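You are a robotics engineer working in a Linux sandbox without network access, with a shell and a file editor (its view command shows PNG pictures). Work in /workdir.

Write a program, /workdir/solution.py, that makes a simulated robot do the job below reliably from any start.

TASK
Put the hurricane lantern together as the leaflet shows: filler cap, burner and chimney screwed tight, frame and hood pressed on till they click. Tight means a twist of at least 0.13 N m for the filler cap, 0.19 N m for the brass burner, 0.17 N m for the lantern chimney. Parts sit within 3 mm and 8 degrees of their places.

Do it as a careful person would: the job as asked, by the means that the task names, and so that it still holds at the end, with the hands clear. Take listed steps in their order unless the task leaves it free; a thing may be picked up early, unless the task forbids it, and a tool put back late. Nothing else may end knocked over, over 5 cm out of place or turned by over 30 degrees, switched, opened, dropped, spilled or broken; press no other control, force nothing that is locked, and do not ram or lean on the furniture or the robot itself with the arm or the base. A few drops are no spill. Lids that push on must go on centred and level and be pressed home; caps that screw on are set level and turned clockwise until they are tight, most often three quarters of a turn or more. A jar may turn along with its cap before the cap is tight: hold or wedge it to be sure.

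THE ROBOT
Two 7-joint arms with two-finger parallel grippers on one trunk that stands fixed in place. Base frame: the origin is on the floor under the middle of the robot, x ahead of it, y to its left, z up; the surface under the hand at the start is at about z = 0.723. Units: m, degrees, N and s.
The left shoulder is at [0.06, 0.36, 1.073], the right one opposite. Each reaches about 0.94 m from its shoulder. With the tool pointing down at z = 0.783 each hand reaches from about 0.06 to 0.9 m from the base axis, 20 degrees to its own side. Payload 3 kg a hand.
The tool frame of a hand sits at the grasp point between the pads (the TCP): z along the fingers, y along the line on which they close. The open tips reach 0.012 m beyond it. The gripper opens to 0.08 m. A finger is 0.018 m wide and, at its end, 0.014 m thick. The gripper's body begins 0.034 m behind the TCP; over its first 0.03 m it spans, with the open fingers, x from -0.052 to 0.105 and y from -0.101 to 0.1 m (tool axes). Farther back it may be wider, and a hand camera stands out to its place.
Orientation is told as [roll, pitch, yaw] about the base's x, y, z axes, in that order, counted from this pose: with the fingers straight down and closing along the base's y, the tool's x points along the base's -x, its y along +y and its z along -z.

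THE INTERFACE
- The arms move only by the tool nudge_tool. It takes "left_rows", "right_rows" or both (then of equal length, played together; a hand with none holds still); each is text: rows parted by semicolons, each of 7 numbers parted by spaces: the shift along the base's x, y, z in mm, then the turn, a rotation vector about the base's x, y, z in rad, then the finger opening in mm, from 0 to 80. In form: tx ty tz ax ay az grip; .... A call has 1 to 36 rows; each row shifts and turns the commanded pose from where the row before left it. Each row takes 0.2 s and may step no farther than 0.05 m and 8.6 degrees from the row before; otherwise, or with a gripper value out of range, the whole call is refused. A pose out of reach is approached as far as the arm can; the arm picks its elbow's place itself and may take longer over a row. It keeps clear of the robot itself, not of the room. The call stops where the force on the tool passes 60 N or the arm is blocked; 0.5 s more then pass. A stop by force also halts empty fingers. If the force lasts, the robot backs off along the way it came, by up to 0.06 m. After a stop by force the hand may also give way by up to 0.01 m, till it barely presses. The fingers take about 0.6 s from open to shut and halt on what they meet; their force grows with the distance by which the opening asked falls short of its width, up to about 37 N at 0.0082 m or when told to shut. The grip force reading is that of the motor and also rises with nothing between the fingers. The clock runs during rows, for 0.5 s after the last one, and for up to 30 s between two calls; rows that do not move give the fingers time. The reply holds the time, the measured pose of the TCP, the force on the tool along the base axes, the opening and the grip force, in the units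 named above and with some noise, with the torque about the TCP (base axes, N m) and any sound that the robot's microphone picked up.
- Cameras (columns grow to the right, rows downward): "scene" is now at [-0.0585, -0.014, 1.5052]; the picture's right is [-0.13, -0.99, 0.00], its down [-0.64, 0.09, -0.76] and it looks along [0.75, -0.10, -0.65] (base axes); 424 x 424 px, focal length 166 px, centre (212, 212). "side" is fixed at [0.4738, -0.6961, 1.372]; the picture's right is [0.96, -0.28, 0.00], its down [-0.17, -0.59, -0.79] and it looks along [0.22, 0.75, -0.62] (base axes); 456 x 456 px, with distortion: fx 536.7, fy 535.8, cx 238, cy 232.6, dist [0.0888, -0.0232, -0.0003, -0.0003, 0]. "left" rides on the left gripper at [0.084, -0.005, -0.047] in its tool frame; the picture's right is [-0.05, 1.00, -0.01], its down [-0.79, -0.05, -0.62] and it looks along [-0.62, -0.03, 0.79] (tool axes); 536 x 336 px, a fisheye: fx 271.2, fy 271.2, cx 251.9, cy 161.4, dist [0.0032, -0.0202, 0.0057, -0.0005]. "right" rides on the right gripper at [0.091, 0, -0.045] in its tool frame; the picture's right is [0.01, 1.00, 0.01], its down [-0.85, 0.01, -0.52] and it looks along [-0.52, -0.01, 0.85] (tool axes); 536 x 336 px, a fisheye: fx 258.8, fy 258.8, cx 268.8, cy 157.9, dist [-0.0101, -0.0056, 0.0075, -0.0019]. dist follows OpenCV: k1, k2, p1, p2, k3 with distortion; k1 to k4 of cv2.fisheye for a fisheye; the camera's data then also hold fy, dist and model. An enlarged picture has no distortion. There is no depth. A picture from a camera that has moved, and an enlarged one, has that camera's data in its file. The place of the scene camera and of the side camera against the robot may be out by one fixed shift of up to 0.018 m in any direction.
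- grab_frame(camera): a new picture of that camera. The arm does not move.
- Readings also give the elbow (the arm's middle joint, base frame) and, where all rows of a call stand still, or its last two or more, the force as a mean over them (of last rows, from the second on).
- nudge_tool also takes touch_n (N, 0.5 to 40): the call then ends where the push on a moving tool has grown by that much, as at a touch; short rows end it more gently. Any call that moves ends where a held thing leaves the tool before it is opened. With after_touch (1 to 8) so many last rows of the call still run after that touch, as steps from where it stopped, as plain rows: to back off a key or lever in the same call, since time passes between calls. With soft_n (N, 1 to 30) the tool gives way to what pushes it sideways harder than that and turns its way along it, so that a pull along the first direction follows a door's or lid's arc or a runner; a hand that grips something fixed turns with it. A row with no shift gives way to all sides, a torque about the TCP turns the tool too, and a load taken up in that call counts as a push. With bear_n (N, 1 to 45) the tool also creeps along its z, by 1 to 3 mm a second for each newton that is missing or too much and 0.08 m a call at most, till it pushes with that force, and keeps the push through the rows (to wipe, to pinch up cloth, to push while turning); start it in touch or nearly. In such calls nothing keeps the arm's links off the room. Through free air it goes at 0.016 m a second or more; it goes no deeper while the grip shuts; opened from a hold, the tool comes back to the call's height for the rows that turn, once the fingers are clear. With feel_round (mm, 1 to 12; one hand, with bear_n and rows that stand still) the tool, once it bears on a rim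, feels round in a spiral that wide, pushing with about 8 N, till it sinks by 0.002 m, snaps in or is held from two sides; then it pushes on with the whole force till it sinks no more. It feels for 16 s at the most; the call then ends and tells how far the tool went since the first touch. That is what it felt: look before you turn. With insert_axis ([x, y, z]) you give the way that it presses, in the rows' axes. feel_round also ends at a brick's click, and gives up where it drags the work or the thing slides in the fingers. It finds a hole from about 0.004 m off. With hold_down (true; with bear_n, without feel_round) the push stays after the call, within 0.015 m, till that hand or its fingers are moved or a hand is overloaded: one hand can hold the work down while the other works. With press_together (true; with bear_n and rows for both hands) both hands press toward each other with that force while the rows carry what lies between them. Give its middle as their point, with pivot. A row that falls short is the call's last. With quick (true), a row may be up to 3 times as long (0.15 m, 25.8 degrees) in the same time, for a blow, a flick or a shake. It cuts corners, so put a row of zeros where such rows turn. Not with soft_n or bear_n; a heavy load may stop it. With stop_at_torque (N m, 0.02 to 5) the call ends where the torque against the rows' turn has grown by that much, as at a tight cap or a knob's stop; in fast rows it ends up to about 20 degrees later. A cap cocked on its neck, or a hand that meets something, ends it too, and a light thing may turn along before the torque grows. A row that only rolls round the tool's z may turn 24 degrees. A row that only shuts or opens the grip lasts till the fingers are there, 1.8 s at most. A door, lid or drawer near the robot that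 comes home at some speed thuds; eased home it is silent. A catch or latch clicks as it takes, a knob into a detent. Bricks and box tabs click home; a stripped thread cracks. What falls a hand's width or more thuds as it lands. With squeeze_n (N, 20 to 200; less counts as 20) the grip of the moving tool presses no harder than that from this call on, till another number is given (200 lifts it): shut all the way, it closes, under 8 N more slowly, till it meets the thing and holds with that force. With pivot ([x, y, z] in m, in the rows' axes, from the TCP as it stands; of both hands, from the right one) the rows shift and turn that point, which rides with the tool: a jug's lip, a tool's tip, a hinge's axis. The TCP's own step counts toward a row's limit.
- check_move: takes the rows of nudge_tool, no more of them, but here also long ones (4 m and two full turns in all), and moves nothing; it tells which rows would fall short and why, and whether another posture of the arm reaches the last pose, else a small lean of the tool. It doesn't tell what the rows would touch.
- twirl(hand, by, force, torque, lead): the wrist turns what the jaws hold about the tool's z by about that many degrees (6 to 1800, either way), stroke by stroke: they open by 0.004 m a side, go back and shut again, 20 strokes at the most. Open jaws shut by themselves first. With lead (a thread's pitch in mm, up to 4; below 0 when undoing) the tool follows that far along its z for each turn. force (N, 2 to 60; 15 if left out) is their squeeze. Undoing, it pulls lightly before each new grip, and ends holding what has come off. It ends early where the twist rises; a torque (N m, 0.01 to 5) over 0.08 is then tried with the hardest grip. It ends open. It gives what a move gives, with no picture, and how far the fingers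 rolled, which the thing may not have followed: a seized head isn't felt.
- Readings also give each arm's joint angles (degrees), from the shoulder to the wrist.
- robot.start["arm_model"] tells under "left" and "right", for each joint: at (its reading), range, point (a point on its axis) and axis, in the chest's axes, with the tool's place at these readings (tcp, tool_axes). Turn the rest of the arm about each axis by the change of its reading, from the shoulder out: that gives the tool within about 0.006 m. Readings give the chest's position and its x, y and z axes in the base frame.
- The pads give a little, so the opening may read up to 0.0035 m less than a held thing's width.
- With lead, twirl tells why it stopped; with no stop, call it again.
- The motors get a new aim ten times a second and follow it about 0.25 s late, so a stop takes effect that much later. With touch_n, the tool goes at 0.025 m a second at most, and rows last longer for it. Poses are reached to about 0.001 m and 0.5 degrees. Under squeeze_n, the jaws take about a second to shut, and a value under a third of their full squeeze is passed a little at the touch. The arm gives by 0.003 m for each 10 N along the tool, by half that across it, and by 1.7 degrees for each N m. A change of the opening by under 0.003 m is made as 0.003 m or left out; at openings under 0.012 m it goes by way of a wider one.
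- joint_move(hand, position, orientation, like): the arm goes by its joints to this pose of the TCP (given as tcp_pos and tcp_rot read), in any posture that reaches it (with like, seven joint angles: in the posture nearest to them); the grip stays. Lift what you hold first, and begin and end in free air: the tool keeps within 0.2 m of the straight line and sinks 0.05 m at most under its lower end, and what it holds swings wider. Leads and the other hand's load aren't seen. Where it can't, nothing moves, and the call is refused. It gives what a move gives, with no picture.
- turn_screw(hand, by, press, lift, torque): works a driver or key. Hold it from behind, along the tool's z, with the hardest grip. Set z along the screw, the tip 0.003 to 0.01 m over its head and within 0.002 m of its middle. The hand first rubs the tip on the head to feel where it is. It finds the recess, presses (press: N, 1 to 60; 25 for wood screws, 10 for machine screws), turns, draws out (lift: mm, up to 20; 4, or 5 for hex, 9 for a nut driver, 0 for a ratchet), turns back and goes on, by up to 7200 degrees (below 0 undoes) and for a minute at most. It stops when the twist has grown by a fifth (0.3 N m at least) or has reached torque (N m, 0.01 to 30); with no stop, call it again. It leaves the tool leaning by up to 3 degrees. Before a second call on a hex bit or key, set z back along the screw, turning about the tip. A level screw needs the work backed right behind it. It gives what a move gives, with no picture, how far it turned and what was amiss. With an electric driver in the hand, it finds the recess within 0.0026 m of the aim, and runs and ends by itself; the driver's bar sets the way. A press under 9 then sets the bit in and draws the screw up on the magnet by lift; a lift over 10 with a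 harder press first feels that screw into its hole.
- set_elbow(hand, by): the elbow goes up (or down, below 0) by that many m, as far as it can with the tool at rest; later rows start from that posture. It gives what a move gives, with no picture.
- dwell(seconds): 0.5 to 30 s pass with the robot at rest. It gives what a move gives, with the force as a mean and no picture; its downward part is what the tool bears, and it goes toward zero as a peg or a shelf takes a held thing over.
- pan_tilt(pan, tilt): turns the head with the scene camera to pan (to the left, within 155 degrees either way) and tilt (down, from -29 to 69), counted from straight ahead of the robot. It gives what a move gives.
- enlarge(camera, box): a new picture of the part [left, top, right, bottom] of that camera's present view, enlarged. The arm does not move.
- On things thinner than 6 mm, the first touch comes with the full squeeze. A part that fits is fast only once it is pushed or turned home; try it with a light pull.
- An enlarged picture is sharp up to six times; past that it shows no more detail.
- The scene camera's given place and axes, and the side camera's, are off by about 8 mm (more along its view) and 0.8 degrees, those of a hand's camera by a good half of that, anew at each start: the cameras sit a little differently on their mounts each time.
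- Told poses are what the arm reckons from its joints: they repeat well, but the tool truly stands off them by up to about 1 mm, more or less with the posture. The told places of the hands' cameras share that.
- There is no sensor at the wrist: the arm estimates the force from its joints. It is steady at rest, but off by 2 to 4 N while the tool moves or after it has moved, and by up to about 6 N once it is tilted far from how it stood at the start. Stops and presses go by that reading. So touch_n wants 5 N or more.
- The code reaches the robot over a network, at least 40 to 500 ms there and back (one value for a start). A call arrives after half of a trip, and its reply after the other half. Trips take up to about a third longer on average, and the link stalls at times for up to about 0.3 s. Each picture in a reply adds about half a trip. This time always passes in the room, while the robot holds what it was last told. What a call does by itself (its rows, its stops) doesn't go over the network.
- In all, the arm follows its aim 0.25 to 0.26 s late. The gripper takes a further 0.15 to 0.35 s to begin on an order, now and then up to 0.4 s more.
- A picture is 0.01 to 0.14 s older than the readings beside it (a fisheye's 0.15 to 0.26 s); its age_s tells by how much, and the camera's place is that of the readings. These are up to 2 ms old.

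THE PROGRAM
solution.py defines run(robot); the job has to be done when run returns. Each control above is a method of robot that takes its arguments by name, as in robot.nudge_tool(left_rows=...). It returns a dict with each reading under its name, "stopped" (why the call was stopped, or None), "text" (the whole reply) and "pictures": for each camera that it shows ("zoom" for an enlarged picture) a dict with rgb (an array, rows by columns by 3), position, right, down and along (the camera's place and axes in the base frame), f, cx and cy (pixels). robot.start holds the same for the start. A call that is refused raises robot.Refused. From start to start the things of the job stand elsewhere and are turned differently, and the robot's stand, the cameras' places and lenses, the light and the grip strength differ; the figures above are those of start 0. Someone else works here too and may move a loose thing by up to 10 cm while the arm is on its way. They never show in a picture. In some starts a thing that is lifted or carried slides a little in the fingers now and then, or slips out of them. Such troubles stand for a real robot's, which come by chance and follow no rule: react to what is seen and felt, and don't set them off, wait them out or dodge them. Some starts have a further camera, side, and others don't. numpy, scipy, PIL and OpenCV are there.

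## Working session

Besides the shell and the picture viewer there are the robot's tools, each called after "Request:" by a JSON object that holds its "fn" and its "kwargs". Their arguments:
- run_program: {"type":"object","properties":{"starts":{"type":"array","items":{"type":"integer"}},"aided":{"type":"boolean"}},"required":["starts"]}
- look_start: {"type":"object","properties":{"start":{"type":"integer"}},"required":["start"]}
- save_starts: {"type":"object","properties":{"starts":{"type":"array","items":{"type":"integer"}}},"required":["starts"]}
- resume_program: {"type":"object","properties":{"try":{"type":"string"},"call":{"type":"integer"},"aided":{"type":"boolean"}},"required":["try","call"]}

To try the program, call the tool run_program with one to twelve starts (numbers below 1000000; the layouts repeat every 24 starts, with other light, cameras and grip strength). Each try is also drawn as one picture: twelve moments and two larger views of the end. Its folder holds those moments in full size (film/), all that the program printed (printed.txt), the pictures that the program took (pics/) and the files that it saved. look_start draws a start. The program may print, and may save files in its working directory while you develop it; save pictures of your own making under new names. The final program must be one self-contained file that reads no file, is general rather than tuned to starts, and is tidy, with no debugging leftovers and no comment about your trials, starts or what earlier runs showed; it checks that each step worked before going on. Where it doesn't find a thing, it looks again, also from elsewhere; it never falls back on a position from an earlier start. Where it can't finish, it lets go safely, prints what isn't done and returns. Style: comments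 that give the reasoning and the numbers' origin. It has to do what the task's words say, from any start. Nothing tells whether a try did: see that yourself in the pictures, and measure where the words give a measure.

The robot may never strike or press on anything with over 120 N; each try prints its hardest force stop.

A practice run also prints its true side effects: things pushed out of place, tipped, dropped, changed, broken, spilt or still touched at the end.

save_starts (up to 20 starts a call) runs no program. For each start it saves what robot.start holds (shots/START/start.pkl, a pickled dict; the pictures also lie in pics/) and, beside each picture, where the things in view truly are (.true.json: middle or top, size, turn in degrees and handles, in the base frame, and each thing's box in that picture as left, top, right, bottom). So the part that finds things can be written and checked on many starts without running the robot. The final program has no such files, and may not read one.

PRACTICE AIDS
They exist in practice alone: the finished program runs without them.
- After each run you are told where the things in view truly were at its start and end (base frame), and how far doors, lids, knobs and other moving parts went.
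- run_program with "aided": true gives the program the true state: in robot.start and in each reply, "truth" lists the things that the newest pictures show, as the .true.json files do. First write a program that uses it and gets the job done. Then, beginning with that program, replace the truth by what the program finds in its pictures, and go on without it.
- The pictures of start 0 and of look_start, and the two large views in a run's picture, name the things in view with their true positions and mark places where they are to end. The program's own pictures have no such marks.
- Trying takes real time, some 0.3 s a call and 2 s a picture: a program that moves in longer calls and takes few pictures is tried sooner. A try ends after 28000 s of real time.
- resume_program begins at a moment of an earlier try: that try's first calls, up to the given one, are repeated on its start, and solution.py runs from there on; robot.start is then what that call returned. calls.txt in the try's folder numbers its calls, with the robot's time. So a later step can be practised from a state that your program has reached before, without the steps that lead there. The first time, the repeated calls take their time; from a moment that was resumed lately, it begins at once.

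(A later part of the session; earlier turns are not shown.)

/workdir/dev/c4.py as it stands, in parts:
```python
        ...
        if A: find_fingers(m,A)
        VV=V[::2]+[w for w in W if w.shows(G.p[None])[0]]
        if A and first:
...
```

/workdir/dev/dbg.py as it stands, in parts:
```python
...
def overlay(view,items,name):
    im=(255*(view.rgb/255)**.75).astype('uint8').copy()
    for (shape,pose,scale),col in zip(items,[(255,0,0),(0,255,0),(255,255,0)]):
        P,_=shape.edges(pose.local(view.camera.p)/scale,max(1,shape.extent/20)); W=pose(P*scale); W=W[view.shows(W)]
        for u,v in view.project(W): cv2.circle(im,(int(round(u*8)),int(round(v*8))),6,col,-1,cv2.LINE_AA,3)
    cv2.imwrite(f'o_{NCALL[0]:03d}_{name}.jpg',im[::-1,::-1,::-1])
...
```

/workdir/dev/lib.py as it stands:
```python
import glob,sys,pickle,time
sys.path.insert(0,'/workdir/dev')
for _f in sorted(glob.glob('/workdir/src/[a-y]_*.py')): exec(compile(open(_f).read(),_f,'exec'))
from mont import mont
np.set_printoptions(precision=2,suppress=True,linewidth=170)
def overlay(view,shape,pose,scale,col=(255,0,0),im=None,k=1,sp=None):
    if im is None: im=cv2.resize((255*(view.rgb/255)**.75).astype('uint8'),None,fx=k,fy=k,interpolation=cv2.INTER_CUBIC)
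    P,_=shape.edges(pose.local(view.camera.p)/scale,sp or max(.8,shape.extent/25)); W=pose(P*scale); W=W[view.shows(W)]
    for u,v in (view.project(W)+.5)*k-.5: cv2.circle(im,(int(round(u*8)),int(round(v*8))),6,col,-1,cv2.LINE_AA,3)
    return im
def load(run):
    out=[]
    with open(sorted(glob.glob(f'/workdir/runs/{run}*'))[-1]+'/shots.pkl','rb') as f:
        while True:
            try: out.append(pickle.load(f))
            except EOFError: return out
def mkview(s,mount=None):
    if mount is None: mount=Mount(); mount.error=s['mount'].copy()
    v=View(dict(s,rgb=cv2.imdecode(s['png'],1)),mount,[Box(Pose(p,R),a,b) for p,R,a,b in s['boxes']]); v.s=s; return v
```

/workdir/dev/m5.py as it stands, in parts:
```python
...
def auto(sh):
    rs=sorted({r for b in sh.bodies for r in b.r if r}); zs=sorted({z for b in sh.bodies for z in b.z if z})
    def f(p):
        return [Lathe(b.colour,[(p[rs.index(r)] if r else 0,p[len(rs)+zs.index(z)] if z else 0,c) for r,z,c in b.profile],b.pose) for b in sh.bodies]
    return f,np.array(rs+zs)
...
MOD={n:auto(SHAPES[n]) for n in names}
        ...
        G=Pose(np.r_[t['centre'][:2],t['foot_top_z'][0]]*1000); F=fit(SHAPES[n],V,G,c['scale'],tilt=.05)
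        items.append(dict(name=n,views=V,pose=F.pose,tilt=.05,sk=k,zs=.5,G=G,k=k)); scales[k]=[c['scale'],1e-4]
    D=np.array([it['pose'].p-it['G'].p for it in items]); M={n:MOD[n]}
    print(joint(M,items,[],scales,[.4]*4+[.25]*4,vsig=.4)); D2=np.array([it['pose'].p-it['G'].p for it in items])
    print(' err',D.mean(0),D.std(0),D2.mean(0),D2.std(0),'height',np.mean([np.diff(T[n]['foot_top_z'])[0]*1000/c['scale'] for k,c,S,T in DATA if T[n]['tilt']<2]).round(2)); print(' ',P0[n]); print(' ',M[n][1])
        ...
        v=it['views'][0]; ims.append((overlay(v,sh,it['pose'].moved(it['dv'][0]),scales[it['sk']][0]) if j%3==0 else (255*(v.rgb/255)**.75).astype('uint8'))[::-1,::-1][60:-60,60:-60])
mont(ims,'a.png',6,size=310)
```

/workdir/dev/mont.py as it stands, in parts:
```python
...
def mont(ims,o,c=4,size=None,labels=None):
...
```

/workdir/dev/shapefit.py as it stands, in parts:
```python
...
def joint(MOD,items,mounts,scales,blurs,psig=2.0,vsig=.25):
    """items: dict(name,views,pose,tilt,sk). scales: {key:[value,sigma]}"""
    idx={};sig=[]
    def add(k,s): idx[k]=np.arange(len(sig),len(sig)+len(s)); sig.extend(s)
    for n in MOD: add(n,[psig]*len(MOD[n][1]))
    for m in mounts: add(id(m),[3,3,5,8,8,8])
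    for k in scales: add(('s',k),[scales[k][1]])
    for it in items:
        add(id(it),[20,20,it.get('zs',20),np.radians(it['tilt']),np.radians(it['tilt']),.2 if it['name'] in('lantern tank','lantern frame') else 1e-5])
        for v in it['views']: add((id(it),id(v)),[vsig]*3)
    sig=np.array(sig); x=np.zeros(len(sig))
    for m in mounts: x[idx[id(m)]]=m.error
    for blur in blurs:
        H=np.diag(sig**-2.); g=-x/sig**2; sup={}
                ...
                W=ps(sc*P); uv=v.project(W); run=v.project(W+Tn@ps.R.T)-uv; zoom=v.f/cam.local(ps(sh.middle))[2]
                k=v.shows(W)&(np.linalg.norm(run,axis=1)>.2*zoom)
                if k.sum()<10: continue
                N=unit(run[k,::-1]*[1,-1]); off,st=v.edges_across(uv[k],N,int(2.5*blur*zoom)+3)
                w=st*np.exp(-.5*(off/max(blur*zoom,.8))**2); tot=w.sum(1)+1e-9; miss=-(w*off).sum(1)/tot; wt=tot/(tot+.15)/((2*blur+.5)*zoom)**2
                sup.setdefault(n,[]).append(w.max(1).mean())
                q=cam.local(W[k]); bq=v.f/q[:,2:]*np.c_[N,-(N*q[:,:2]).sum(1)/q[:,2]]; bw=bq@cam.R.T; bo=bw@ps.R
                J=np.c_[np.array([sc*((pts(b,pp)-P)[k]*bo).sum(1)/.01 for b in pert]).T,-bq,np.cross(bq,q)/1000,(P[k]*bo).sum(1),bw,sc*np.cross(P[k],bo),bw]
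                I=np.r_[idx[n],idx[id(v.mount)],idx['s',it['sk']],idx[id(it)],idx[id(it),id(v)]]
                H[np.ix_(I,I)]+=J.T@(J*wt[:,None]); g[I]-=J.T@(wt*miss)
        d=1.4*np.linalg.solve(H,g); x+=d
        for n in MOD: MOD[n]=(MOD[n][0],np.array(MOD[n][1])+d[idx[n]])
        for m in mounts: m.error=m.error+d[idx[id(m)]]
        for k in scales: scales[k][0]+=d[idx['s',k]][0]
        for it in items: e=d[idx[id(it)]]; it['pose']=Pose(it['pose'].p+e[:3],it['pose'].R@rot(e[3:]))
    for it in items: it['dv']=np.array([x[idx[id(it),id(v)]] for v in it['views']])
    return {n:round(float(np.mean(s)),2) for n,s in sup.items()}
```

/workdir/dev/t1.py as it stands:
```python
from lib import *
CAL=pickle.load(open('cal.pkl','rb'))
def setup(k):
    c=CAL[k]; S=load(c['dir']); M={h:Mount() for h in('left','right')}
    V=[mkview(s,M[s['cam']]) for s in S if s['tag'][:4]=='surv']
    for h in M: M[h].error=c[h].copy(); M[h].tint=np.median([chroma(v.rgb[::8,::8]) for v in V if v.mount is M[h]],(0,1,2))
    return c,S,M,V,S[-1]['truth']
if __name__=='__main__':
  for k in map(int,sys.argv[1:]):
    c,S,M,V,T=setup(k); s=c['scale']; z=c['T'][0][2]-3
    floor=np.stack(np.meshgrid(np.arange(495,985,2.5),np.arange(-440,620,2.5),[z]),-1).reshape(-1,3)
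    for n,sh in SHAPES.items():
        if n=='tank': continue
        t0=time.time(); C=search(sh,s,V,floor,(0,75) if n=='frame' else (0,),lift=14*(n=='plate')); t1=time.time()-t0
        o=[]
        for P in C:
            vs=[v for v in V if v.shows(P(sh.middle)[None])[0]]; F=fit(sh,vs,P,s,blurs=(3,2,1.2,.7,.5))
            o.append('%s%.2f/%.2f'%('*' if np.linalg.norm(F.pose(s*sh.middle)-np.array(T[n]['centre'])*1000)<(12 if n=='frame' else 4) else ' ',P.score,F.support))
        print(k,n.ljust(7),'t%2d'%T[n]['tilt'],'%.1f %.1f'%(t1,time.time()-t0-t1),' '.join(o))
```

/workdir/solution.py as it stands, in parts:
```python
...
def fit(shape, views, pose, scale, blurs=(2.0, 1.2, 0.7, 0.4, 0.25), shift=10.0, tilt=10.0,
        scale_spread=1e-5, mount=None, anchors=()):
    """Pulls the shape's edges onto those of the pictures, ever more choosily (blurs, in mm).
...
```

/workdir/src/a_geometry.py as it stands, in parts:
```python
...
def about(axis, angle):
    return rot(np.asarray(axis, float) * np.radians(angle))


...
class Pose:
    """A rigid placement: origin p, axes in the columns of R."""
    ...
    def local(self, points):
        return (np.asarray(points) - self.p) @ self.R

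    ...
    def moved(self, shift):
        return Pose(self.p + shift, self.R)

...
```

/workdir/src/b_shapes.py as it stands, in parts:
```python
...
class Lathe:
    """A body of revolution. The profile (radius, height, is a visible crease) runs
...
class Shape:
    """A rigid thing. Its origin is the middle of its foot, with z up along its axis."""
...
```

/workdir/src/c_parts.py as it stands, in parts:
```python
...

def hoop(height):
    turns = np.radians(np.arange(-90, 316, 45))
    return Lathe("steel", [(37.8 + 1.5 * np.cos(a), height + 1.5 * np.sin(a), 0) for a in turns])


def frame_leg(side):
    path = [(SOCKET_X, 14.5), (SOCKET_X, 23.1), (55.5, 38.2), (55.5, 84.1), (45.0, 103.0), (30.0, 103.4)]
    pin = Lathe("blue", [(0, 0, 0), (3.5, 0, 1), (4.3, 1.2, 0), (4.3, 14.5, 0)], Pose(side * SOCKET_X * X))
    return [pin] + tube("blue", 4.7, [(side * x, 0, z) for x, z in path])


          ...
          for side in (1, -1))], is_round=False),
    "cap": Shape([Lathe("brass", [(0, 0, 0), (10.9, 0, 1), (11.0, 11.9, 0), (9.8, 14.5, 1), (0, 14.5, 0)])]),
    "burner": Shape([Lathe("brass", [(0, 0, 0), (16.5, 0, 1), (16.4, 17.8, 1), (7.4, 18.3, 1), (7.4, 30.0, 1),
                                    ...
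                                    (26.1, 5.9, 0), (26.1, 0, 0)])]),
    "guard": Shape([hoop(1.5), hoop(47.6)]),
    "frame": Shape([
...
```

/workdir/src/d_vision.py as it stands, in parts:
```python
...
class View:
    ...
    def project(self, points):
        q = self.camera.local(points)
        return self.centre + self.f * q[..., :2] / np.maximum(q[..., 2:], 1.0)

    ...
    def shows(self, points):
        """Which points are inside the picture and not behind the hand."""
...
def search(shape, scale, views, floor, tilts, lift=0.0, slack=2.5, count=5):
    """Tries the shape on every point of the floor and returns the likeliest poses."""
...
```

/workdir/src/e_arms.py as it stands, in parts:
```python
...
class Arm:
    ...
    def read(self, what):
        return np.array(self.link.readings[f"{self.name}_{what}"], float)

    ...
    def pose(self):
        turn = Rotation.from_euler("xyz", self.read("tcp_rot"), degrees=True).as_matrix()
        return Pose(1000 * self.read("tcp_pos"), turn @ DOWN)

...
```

View /workdir/view/a.png

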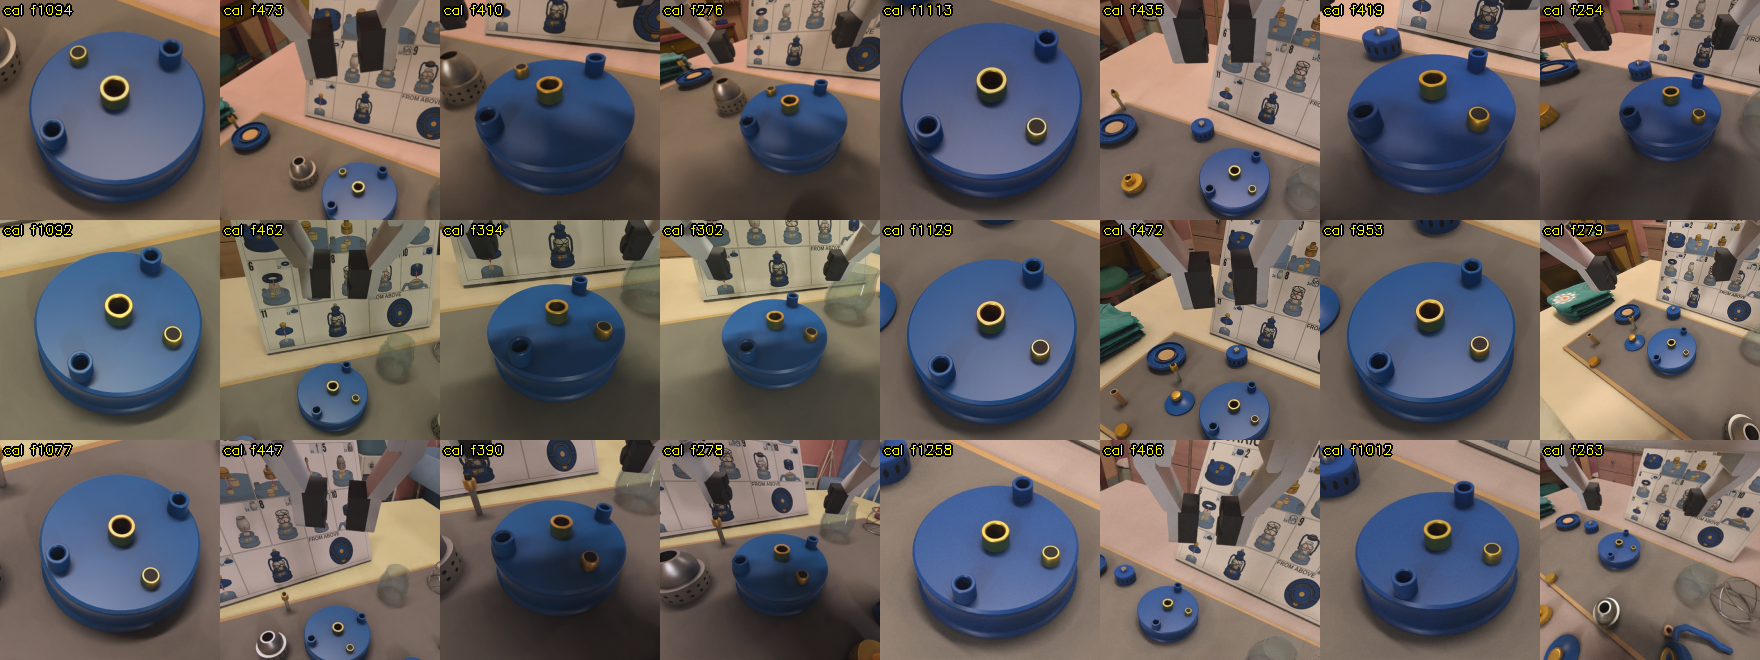

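```bash
cd /workdir/dev; sed -i "s/VV=V\[::2\]+\[w for w in W if w.shows(G.p\[None\])\[0\]\]/VV=V[::2] if len(V)>3 else V[::2]+[w for w in W if w.shows(G.p[None])[0]]/" c4.py; python3 c4.py >/dev/null
sed -i "s/    for m in mounts: add(id(m),\[3,3,5,8,8,8\])/    add('fix',[1e-5]*6)\n&/; s/idx\[id(v.mount)\]/idx.get(id(v.mount),idx['fix'])/" shapefit.py
python3 m5.py cap burner wick cone chimney hood; python3 m5.py plate globe guard
```

```text
{'cap': 0.74}
 err [ 0.08 -0.01 -1.22] [0.69 0.66 0.61] [ 0.02 -0.01 -1.24] [0.67 0.66 0.58] height 14.3
  [ 9.8 10.9 11.  11.9 14.5]
  [ 9.86 10.85 11.   11.71 14.65]
{'burner': 0.72}
 err [-0.13  0.   -0.59] [0.56 0.65 0.6 ] [-0.09 -0.01 -0.59] [0.49 0.65 0.56] height 30.58
  [ 4.3  7.4 16.4 16.5 15.  17.8 18.3 29.7 30. ]
  [ 4.38  7.39 16.34 16.75 15.   18.   18.12 29.43 30.01]
{'wick': 0.71}
 err [-0.18 -0.21  0.19] [0.35 0.99 0.72] [-0.17 -0.19  0.2 ] [0.33 0.99 0.71] height 52.59
  [ 2.3  3.   3.4  3.7  6.4  2.  35.2 45.9 50.  51.6]
  [ 2.31  2.81  3.41  3.72  6.35  2.22 34.84 46.01 50.01 51.64]
{'cone': 0.74}
 err [-0.07  0.03 -0.63] [0.54 0.73 0.96] [-0.04  0.02 -0.63] [0.38 0.74 0.86] height 48.97
  [ 8.5 11.  17.7 19.7 23.9 24.6 31.8 40.8 48.6]
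  [ 8.44 11.05 17.62 19.67 23.94 24.56 32.13 40.98 48.55]
{'chimney': 0.73}
 err [-0.24 -0.   -0.23] [0.45 0.61 1.24] [-0.25 -0.05 -0.21] [0.34 0.63 0.9 ] height 32.57
  [ 5.6  6.6 22.2 23.3 21.9 24.6 24.7 30.6 32.2]
  [ 5.58  6.69 22.18 23.31 22.15 24.67 24.68 29.67 32.24]
{'hood': 0.83}
 err [-0.02 -0.01 -0.87] [0.33 0.8  0.49] [ 0.04 -0.   -0.85] [0.35 0.79 0.54] height 28.84
  [ 4.7  7.4  9.5 10.1 27.7  3.8 14.3 21.  26.7 28.7]
  [ 4.7   7.4   9.49 10.1  27.7   3.81 14.3  20.9  26.68 28.7 ]
{'plate': 0.63}
 err [-0.29  0.03 -0.7 ] [0.57 0.75 0.8 ] [-0.53  0.04 -0.79] [0.45 0.73 0.86] height 8.68
  [20.3 23.1 25.1 39.6 41.5  2.4  8.2]
  [20.37 23.   24.96 39.66 41.27  2.66  8.99]
{'globe': 0.47}
 err [-0.32  0.19 -0.59] [0.52 0.51 0.89] [-0.27  0.16 -0.57] [0.58 0.54 0.79] height 72.65
  [22.2 24.6 26.1 28.5 30.3 30.6 32.3 32.7 33.  34.7  5.9 15.4 28.  40.8 65.1 72.5]
  [22.26 24.67 26.06 28.75 30.32 30.73 32.34 32.34 33.1  34.69  5.36 13.79 27.58 40.48 64.16 72.41]
{'guard': 0.48}
 err [ 1.2  -0.37 -2.43] [1.31 0.96 1.02] [ 1.21 -0.35 -2.43] [1.27 0.9  0.97] height 49.17
  [37.8  1.5 47.6  1.5]
  [37.84  1.64 47.55  1.67]
```

View /workdir/view/a.png

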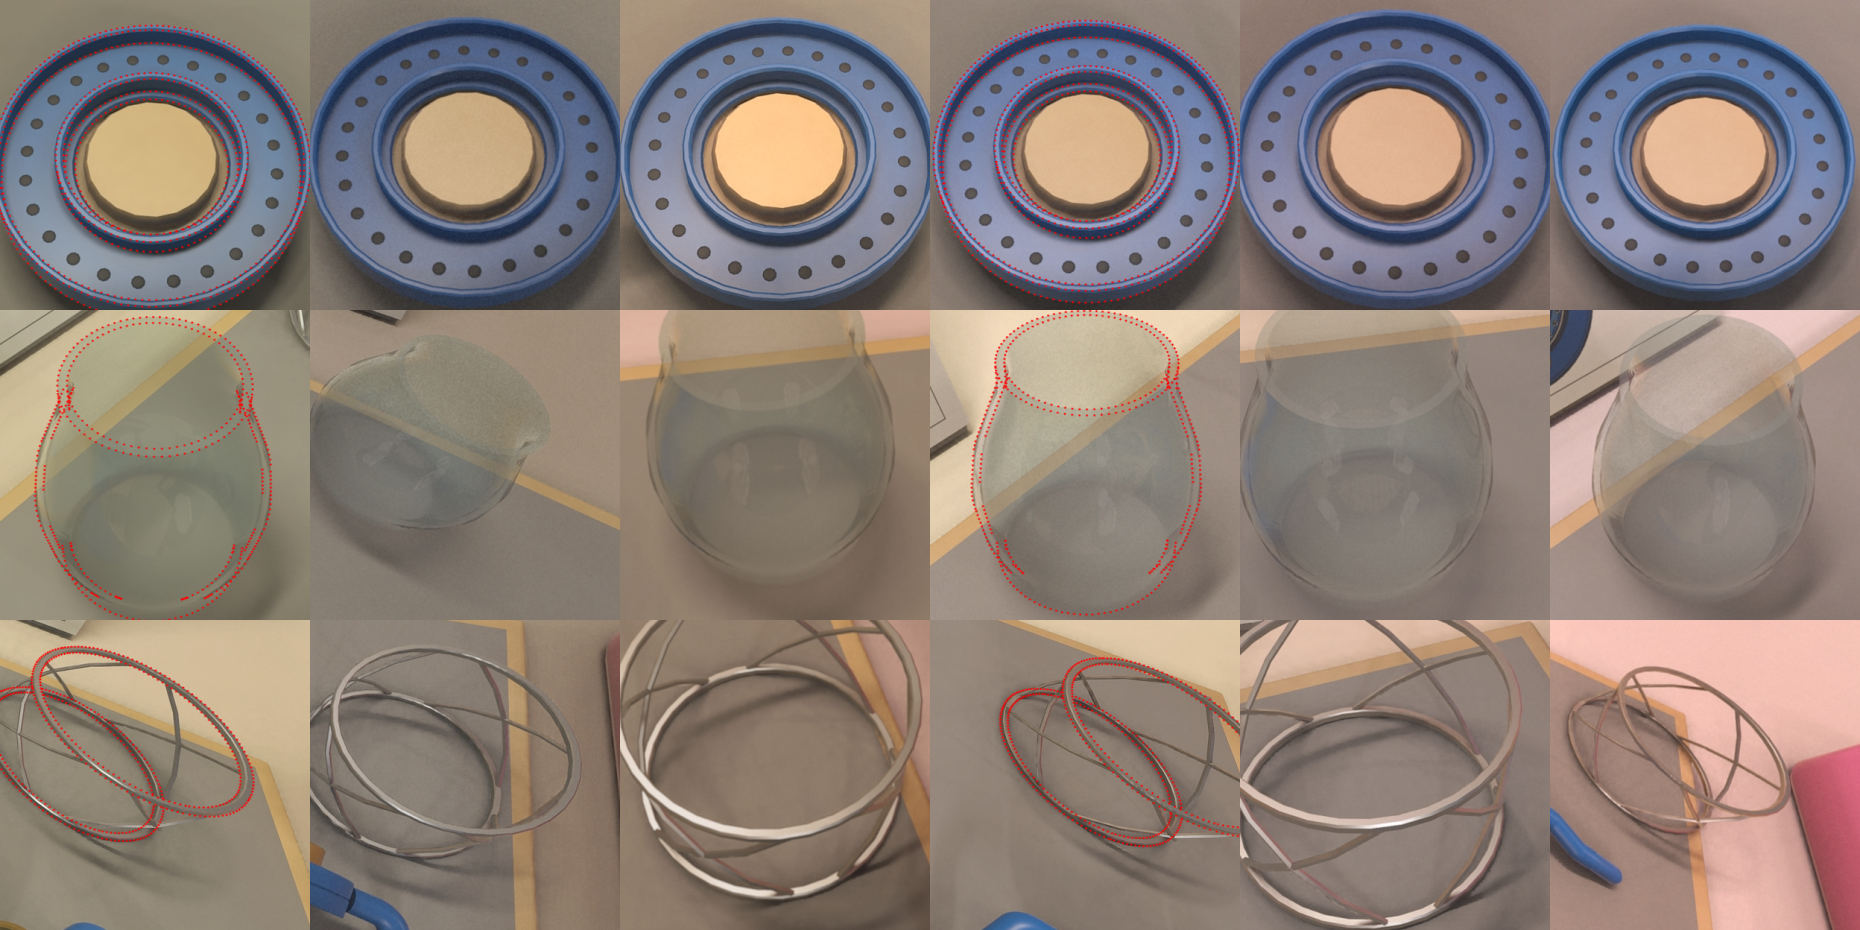

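```bash
cd /workdir/dev; python3 - <<'E'
s=open('m5.py').read()
s=s.replace("P0={","""MOD['guard']=(lambda p:[Lathe('steel',[(p[0],a,1),(p[1],a,1),(p[1],b,1),(p[0],b,1),(p[0],a,0)]) for a,b in((0,p[2]),(p[3],p[4]))],np.array([36.5,38.9,3.5,45.7,49.2]))
MOD['globe']=auto(Shape([Lathe("glass", [(28.6, 0, 1), (28.6, 5.4, 0), (32.4, 14, 0), (34.2,21,0),(34.7, 28.0, 0),(33.1, 40.5, 0), (24.6, 64.2, 0), (24.6, 72.5, 1), (22.2, 72.5, 0)])]))
P0={""")
s=s.replace("pose=F.pose,tilt=.05,sk=k,zs=.5","pose=fit(Shape(MOD[n][0](MOD[n][1])),V,G,c['scale'],tilt=.05,shift=.15).pose,tilt=.05,sk=k,zs=.05")
s=s.replace("    print(joint(","    for it in items: it['pose'].p[2]-=D[:,2].mean()+.3\n    print(joint(").replace("[.4]*4+[.25]*4,vsig=.4","[.7]*2+[.4]*4+[.25]*4,vsig=.2")
open('m5.py','w').write(s)
E
python3 m5.py cap burner hood; python3 m5.py plate globe guard
```

```text
{'cap': 0.73}
 err [-0.07 -0.05 -0.09] [0.21 0.21 0.09] [-0.06 -0.02 -0.3 ] [0.69 0.69 0.09] height 14.3
  [ 9.8 10.9 11.  11.9 14.5]
  [ 9.85 10.94 10.96 11.12 13.87]
{'burner': 0.72}
 err [-0.22  0.01 -0.15] [0.36 0.5  0.16] [-0.15 -0.01 -0.3 ] [0.47 0.67 0.16] height 30.58
  [ 4.3  7.4 16.4 16.5 15.  17.8 18.3 29.7 30. ]
  [ 4.38  7.37 16.33 16.76 15.   17.83 17.93 29.25 29.88]
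{'hood': 0.81}
 err [-0.15 -0.06 -0.18] [0.23 0.51 0.13] [-0.15  0.06 -0.3 ] [0.37 0.84 0.13] height 28.84
  [ 4.7  7.4  9.5 10.1 27.7  3.8 14.3 21.  26.7 28.7]
  [ 4.7   7.4   9.47 10.1  27.65  3.72 14.3  20.77 26.54 28.7 ]
{'plate': 0.62}
 err [-0.36  0.01 -0.33] [0.48 0.63 0.33] [-0.74  0.01 -0.3 ] [0.52 0.73 0.35] height 8.68
  [20.3 23.1 25.1 39.6 41.5  2.4  8.2]
  [20.63 23.57 24.93 40.08 41.16  1.64  9.16]
{'globe': 0.47}
 err [-0.07  0.05 -0.09] [0.17 0.27 0.12] [-0.24  0.12 -0.3 ] [0.58 0.52 0.13] height 72.65
  [22.2 24.6 28.6 32.4 33.1 34.2 34.7  5.4 14.  21.  28.  40.5 64.2 72.5]
  [22.2  24.67 28.73 32.18 32.99 33.73 34.64  6.95 14.96 21.73 27.93 40.77 63.86 72.36]
{'guard': 0.54}
 err [-0.15  0.1  -0.28] [0.26 0.23 0.2 ] [ 0.25  0.23 -0.3 ] [0.64 0.37 0.19] height 49.17
  [36.5 38.9  3.5 45.7 49.2]
  [36.61 38.55  2.84 45.12 47.91]
```

View /workdir/view/a.png

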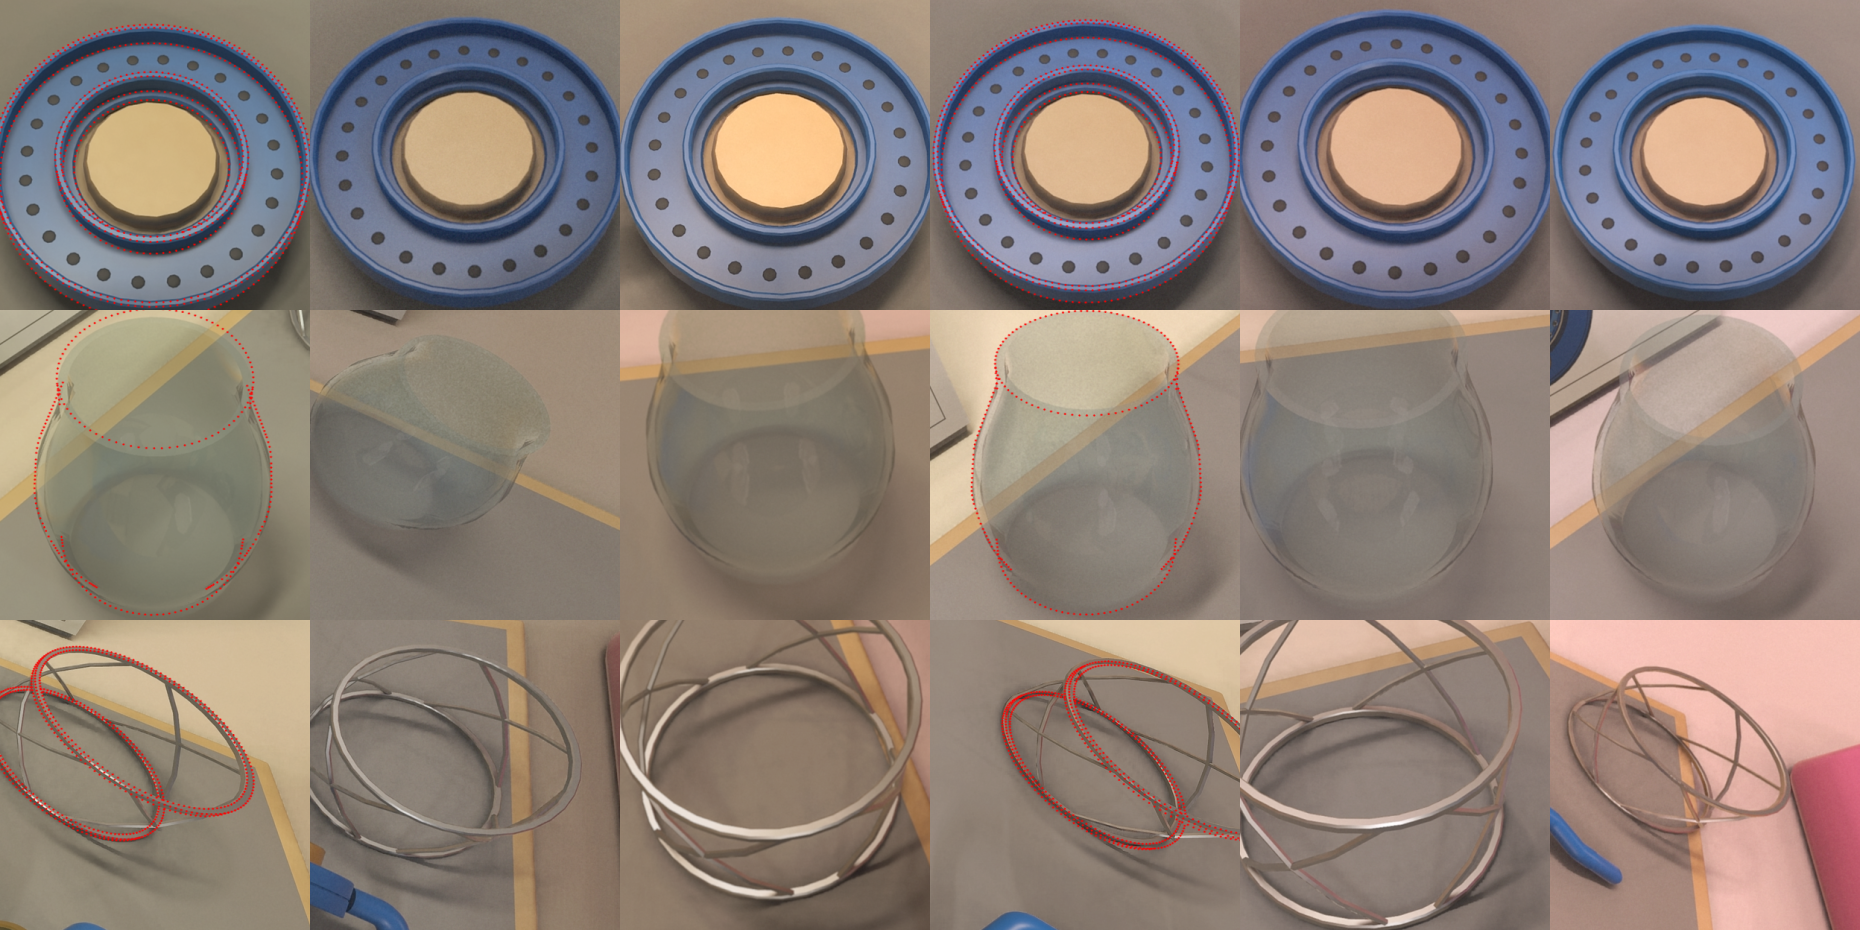

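```bash
cd /workdir/dev; python3 - <<'E'
s=open('m5.py').read()
s=s.replace("P0={","""MOD['guard']=(lambda p:[Lathe('steel',[(r0,a,1),(r1,a,1),(r1,b,1),(r0,b,1),(r0,a,0)]) for r0,r1,a,b in((p[5],p[6],p[7],p[2]),(p[0],p[1],p[3],p[4]))],np.array([36.3,38.9,2.8,45.,48,36.3,38.9,0]))
P0={""")
s=s.replace("mont(ims,'a.png',6,size=310)","mont([overlay(v,sh,it['pose'].moved(it['dv'][j]),scales[it['sk']][0],sp=5)[::-1,::-1] for it in (items[0],items[4],items[9]) for j,v in enumerate(it['views'])],'a.png',3)").replace("[.7]*2+[.4]*4+[.25]*4","[.7]*4+[.4]*6+[.25]*6")
open('m5.py','w').write(s)
E
python3 m5.py guard
```

```text
{'guard': 0.59}
 err [-0.08  0.13 -0.21] [0.38 0.23 0.37] [ 0.44  0.18 -0.3 ] [0.71 0.43 0.38] height 49.17
  [36.3 38.9  2.8 45.  48.  36.3 38.9  0. ]
  [36.69 38.61  2.3  47.44 47.45 36.64 38.59 -0.4 ]
```

View /workdir/view/a.png

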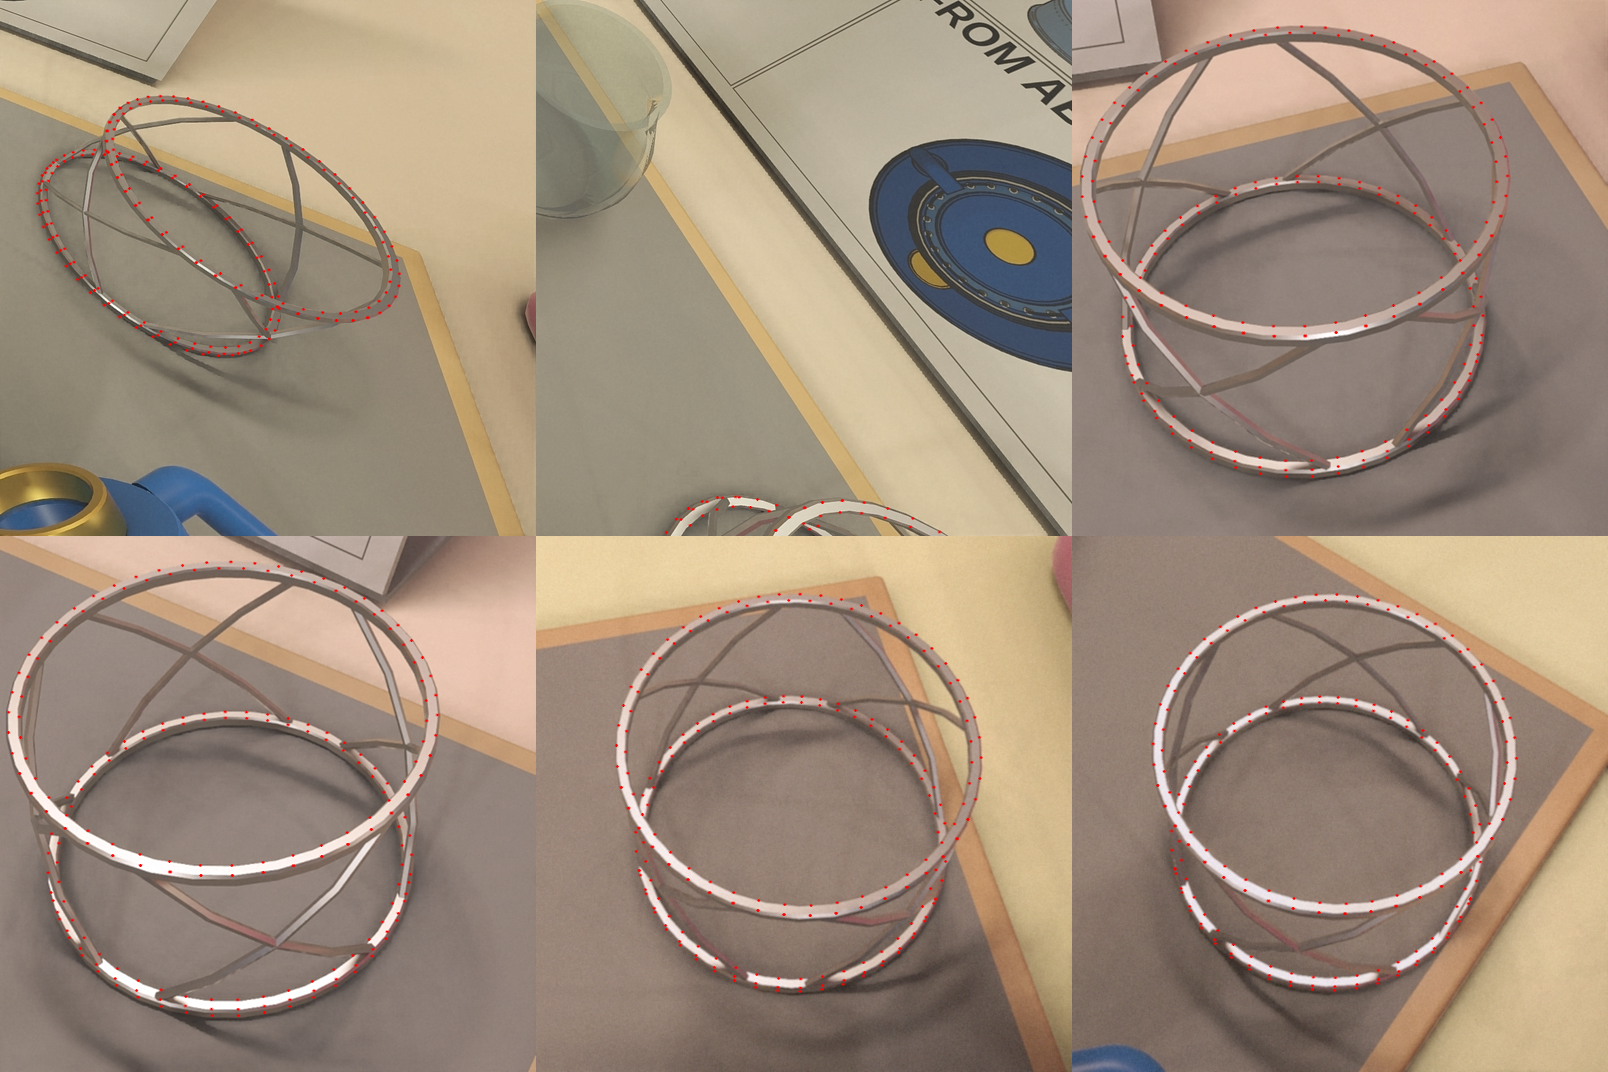

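```bash
cd /workdir && python3 - <<'E'
s=open('src/c_parts.py').read()
a=s.index('def hoop'); b=s.index('def frame_leg')
s=s[:a]+'''def ring(colour, inner, outer, low, high, pose=Pose()):
    return Lathe(colour, [(inner, low, 1), (outer, low, 1), (outer, high, 1), (inner, high, 1), (inner, low, 0)], pose)


'''+s[b:]
s=s.replace("Shape([hoop(1.5), hoop(47.6)])",'Shape([ring("steel", 36.6, 38.7, 0, 2.2), ring("steel", 36.6, 38.7, 45.3, 47.5)])')
s=s.replace("(10.9, 0, 1), (11.0, 11.9, 0), (9.8, 14.5, 1), (0, 14.5, 0)","(10.9, 0, 1), (10.9, 11.4, 0), (9.8, 14.1, 1), (0, 14.1, 0)")
a=s.index('    "plate"'); b=s.index('    "guard"')
s=s[:a]+'''    "plate": Shape([Lathe("blue", [(20.3, 0, 1), (41.4, 0, 1), (41.4, 8.6, 1), (39.6, 8.6, 1), (39.6, 2.4, 1),
                                   (25.0, 2.4, 1), (25.0, 8.6, 1), (23.1, 8.6, 1), (23.1, 2.4, 1), (20.3, 2.4, 1),
                                   (20.3, 0, 0)])]),
    "globe": Shape([Lathe("glass", [(28.7, 0, 1), (28.7, 6.5, 0), (32.3, 15.0, 0), (33.9, 21.7, 0), (34.7, 28.0, 0),
                                    (33.0, 40.8, 0), (24.7, 64.0, 0), (24.7, 72.4, 1), (22.2, 72.4, 0)])]),
'''+s[b:]
open('src/c_parts.py','w').write(s)
E
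cd dev; cat > s4.py <<'E'
from t1 import *
ims=[]
for k in (42,40,46):
    c,S,M,V,T=setup(k); b=pickle.load(open('../runs/'+c['dir']+'/meta.pkl','rb'))['truth']['grey felt board']; s=c['scale']; print(s,b)
    B=Pose([*np.array(b['centre'][:2])*1000,c['T'][0][2]],about(Z,b['yaw']+90))
    xs,ys=np.meshgrid(np.arange(250,-250,-1),np.arange(450,-450,-1),indexing='ij'); P=B(s*np.dstack([xs,ys,0*xs])); acc=np.zeros(xs.shape+(3,)); n=np.zeros(xs.shape+(1,))+1e-9
    for v in V: ok=v.shows(P)[...,None]; acc+=ok*cv2.remap(v.rgb,v.project(P).astype('float32'),None,1); n+=ok
    im=(acc/n).astype('uint8'); im[::50,::5]=255; im[::5,::50]=255; ims.append(im)
    fl=B(s*np.stack(np.meshgrid(np.arange(-130,130,2.),np.arange(-320,320,2.),[0]),-1).reshape(-1,3))
    for sh in (Shape([ring('brass',4.3,6.6,0,37)]),Shape([ring('brass',5,8,0,10)])):
        for P in search(sh,s,V,fl,(0,),count=3):
            F=fit(sh,[v for v in V if v.shows(P.p[None])[0]],P,s,tilt=.1); print(sh.height,B.local(F.pose.p)/s,round(F.support,2))
    print('plate',B.local(np.r_[T['plate']['centre'][:2],T['plate']['foot_top_z'][0]]*1000)/s)
mont(ims,'a.png',2)
E
python3 s4.py
```

```text
0.9894050415195733 {'name': 'grey felt board', 'centre': [0.745, 0.051, 0.742], 'size': [0.662, 0.274, 0.044], 'yaw': -85.0, 'tilt': 0, 'foot_top_z': [0.719, 0.764]}
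37.0 [-36.71 137.84  -7.23] 0.3
37.0 [-107.02  204.44    0.76] 0.12
37.0 [ -55.44 -250.49    1.45] 0.12
10.0 [-26.74 137.35   5.13] 0.23
10.0 [-106.7   209.54    0.88] 0.15
10.0 [-42.37 133.68  -2.22] 0.07
plate [ 49.7  266.54  10.98]
1.0463838095122946 {'name': 'grey felt board', 'centre': [0.743, 0.117, 0.734], 'size': [0.699, 0.29, 0.047], 'yaw': -83.0, 'tilt': 0, 'foot_top_z': [0.71, 0.757]}
37.0 [-40.79 140.44  -4.32] 0.28
37.0 [-133.79   70.99   -4.33] 0.17
37.0 [-130.14  159.18    2.74] 0.13
10.0 [-31.23 144.49   7.  ] 0.2
10.0 [-131.18  160.01    0.75] 0.21
10.0 [ -78.94 -160.74    5.77] 0.44
plate [ 49.09 266.46  11.4 ]
0.968416790586921 {'name': 'grey felt board', 'centre': [0.747, 0.151, 0.752], 'size': [0.647, 0.268, 0.043], 'yaw': -88.0, 'tilt': 0, 'foot_top_z': [0.73, 0.773]}
37.0 [-39.59 169.87  -7.59] 0.35
37.0 [-80.7  257.19   0.02] 0.51
37.0 [-132.72   98.16    3.21] 0.11
10.0 [-37.14 169.93  -3.1 ] 0.13
10.0 [-125.84   99.03    5.27] 0.17
10.0 [ -76.91 -160.31    5.79] 0.44
plate [ 48.59 266.95   9.85]
```

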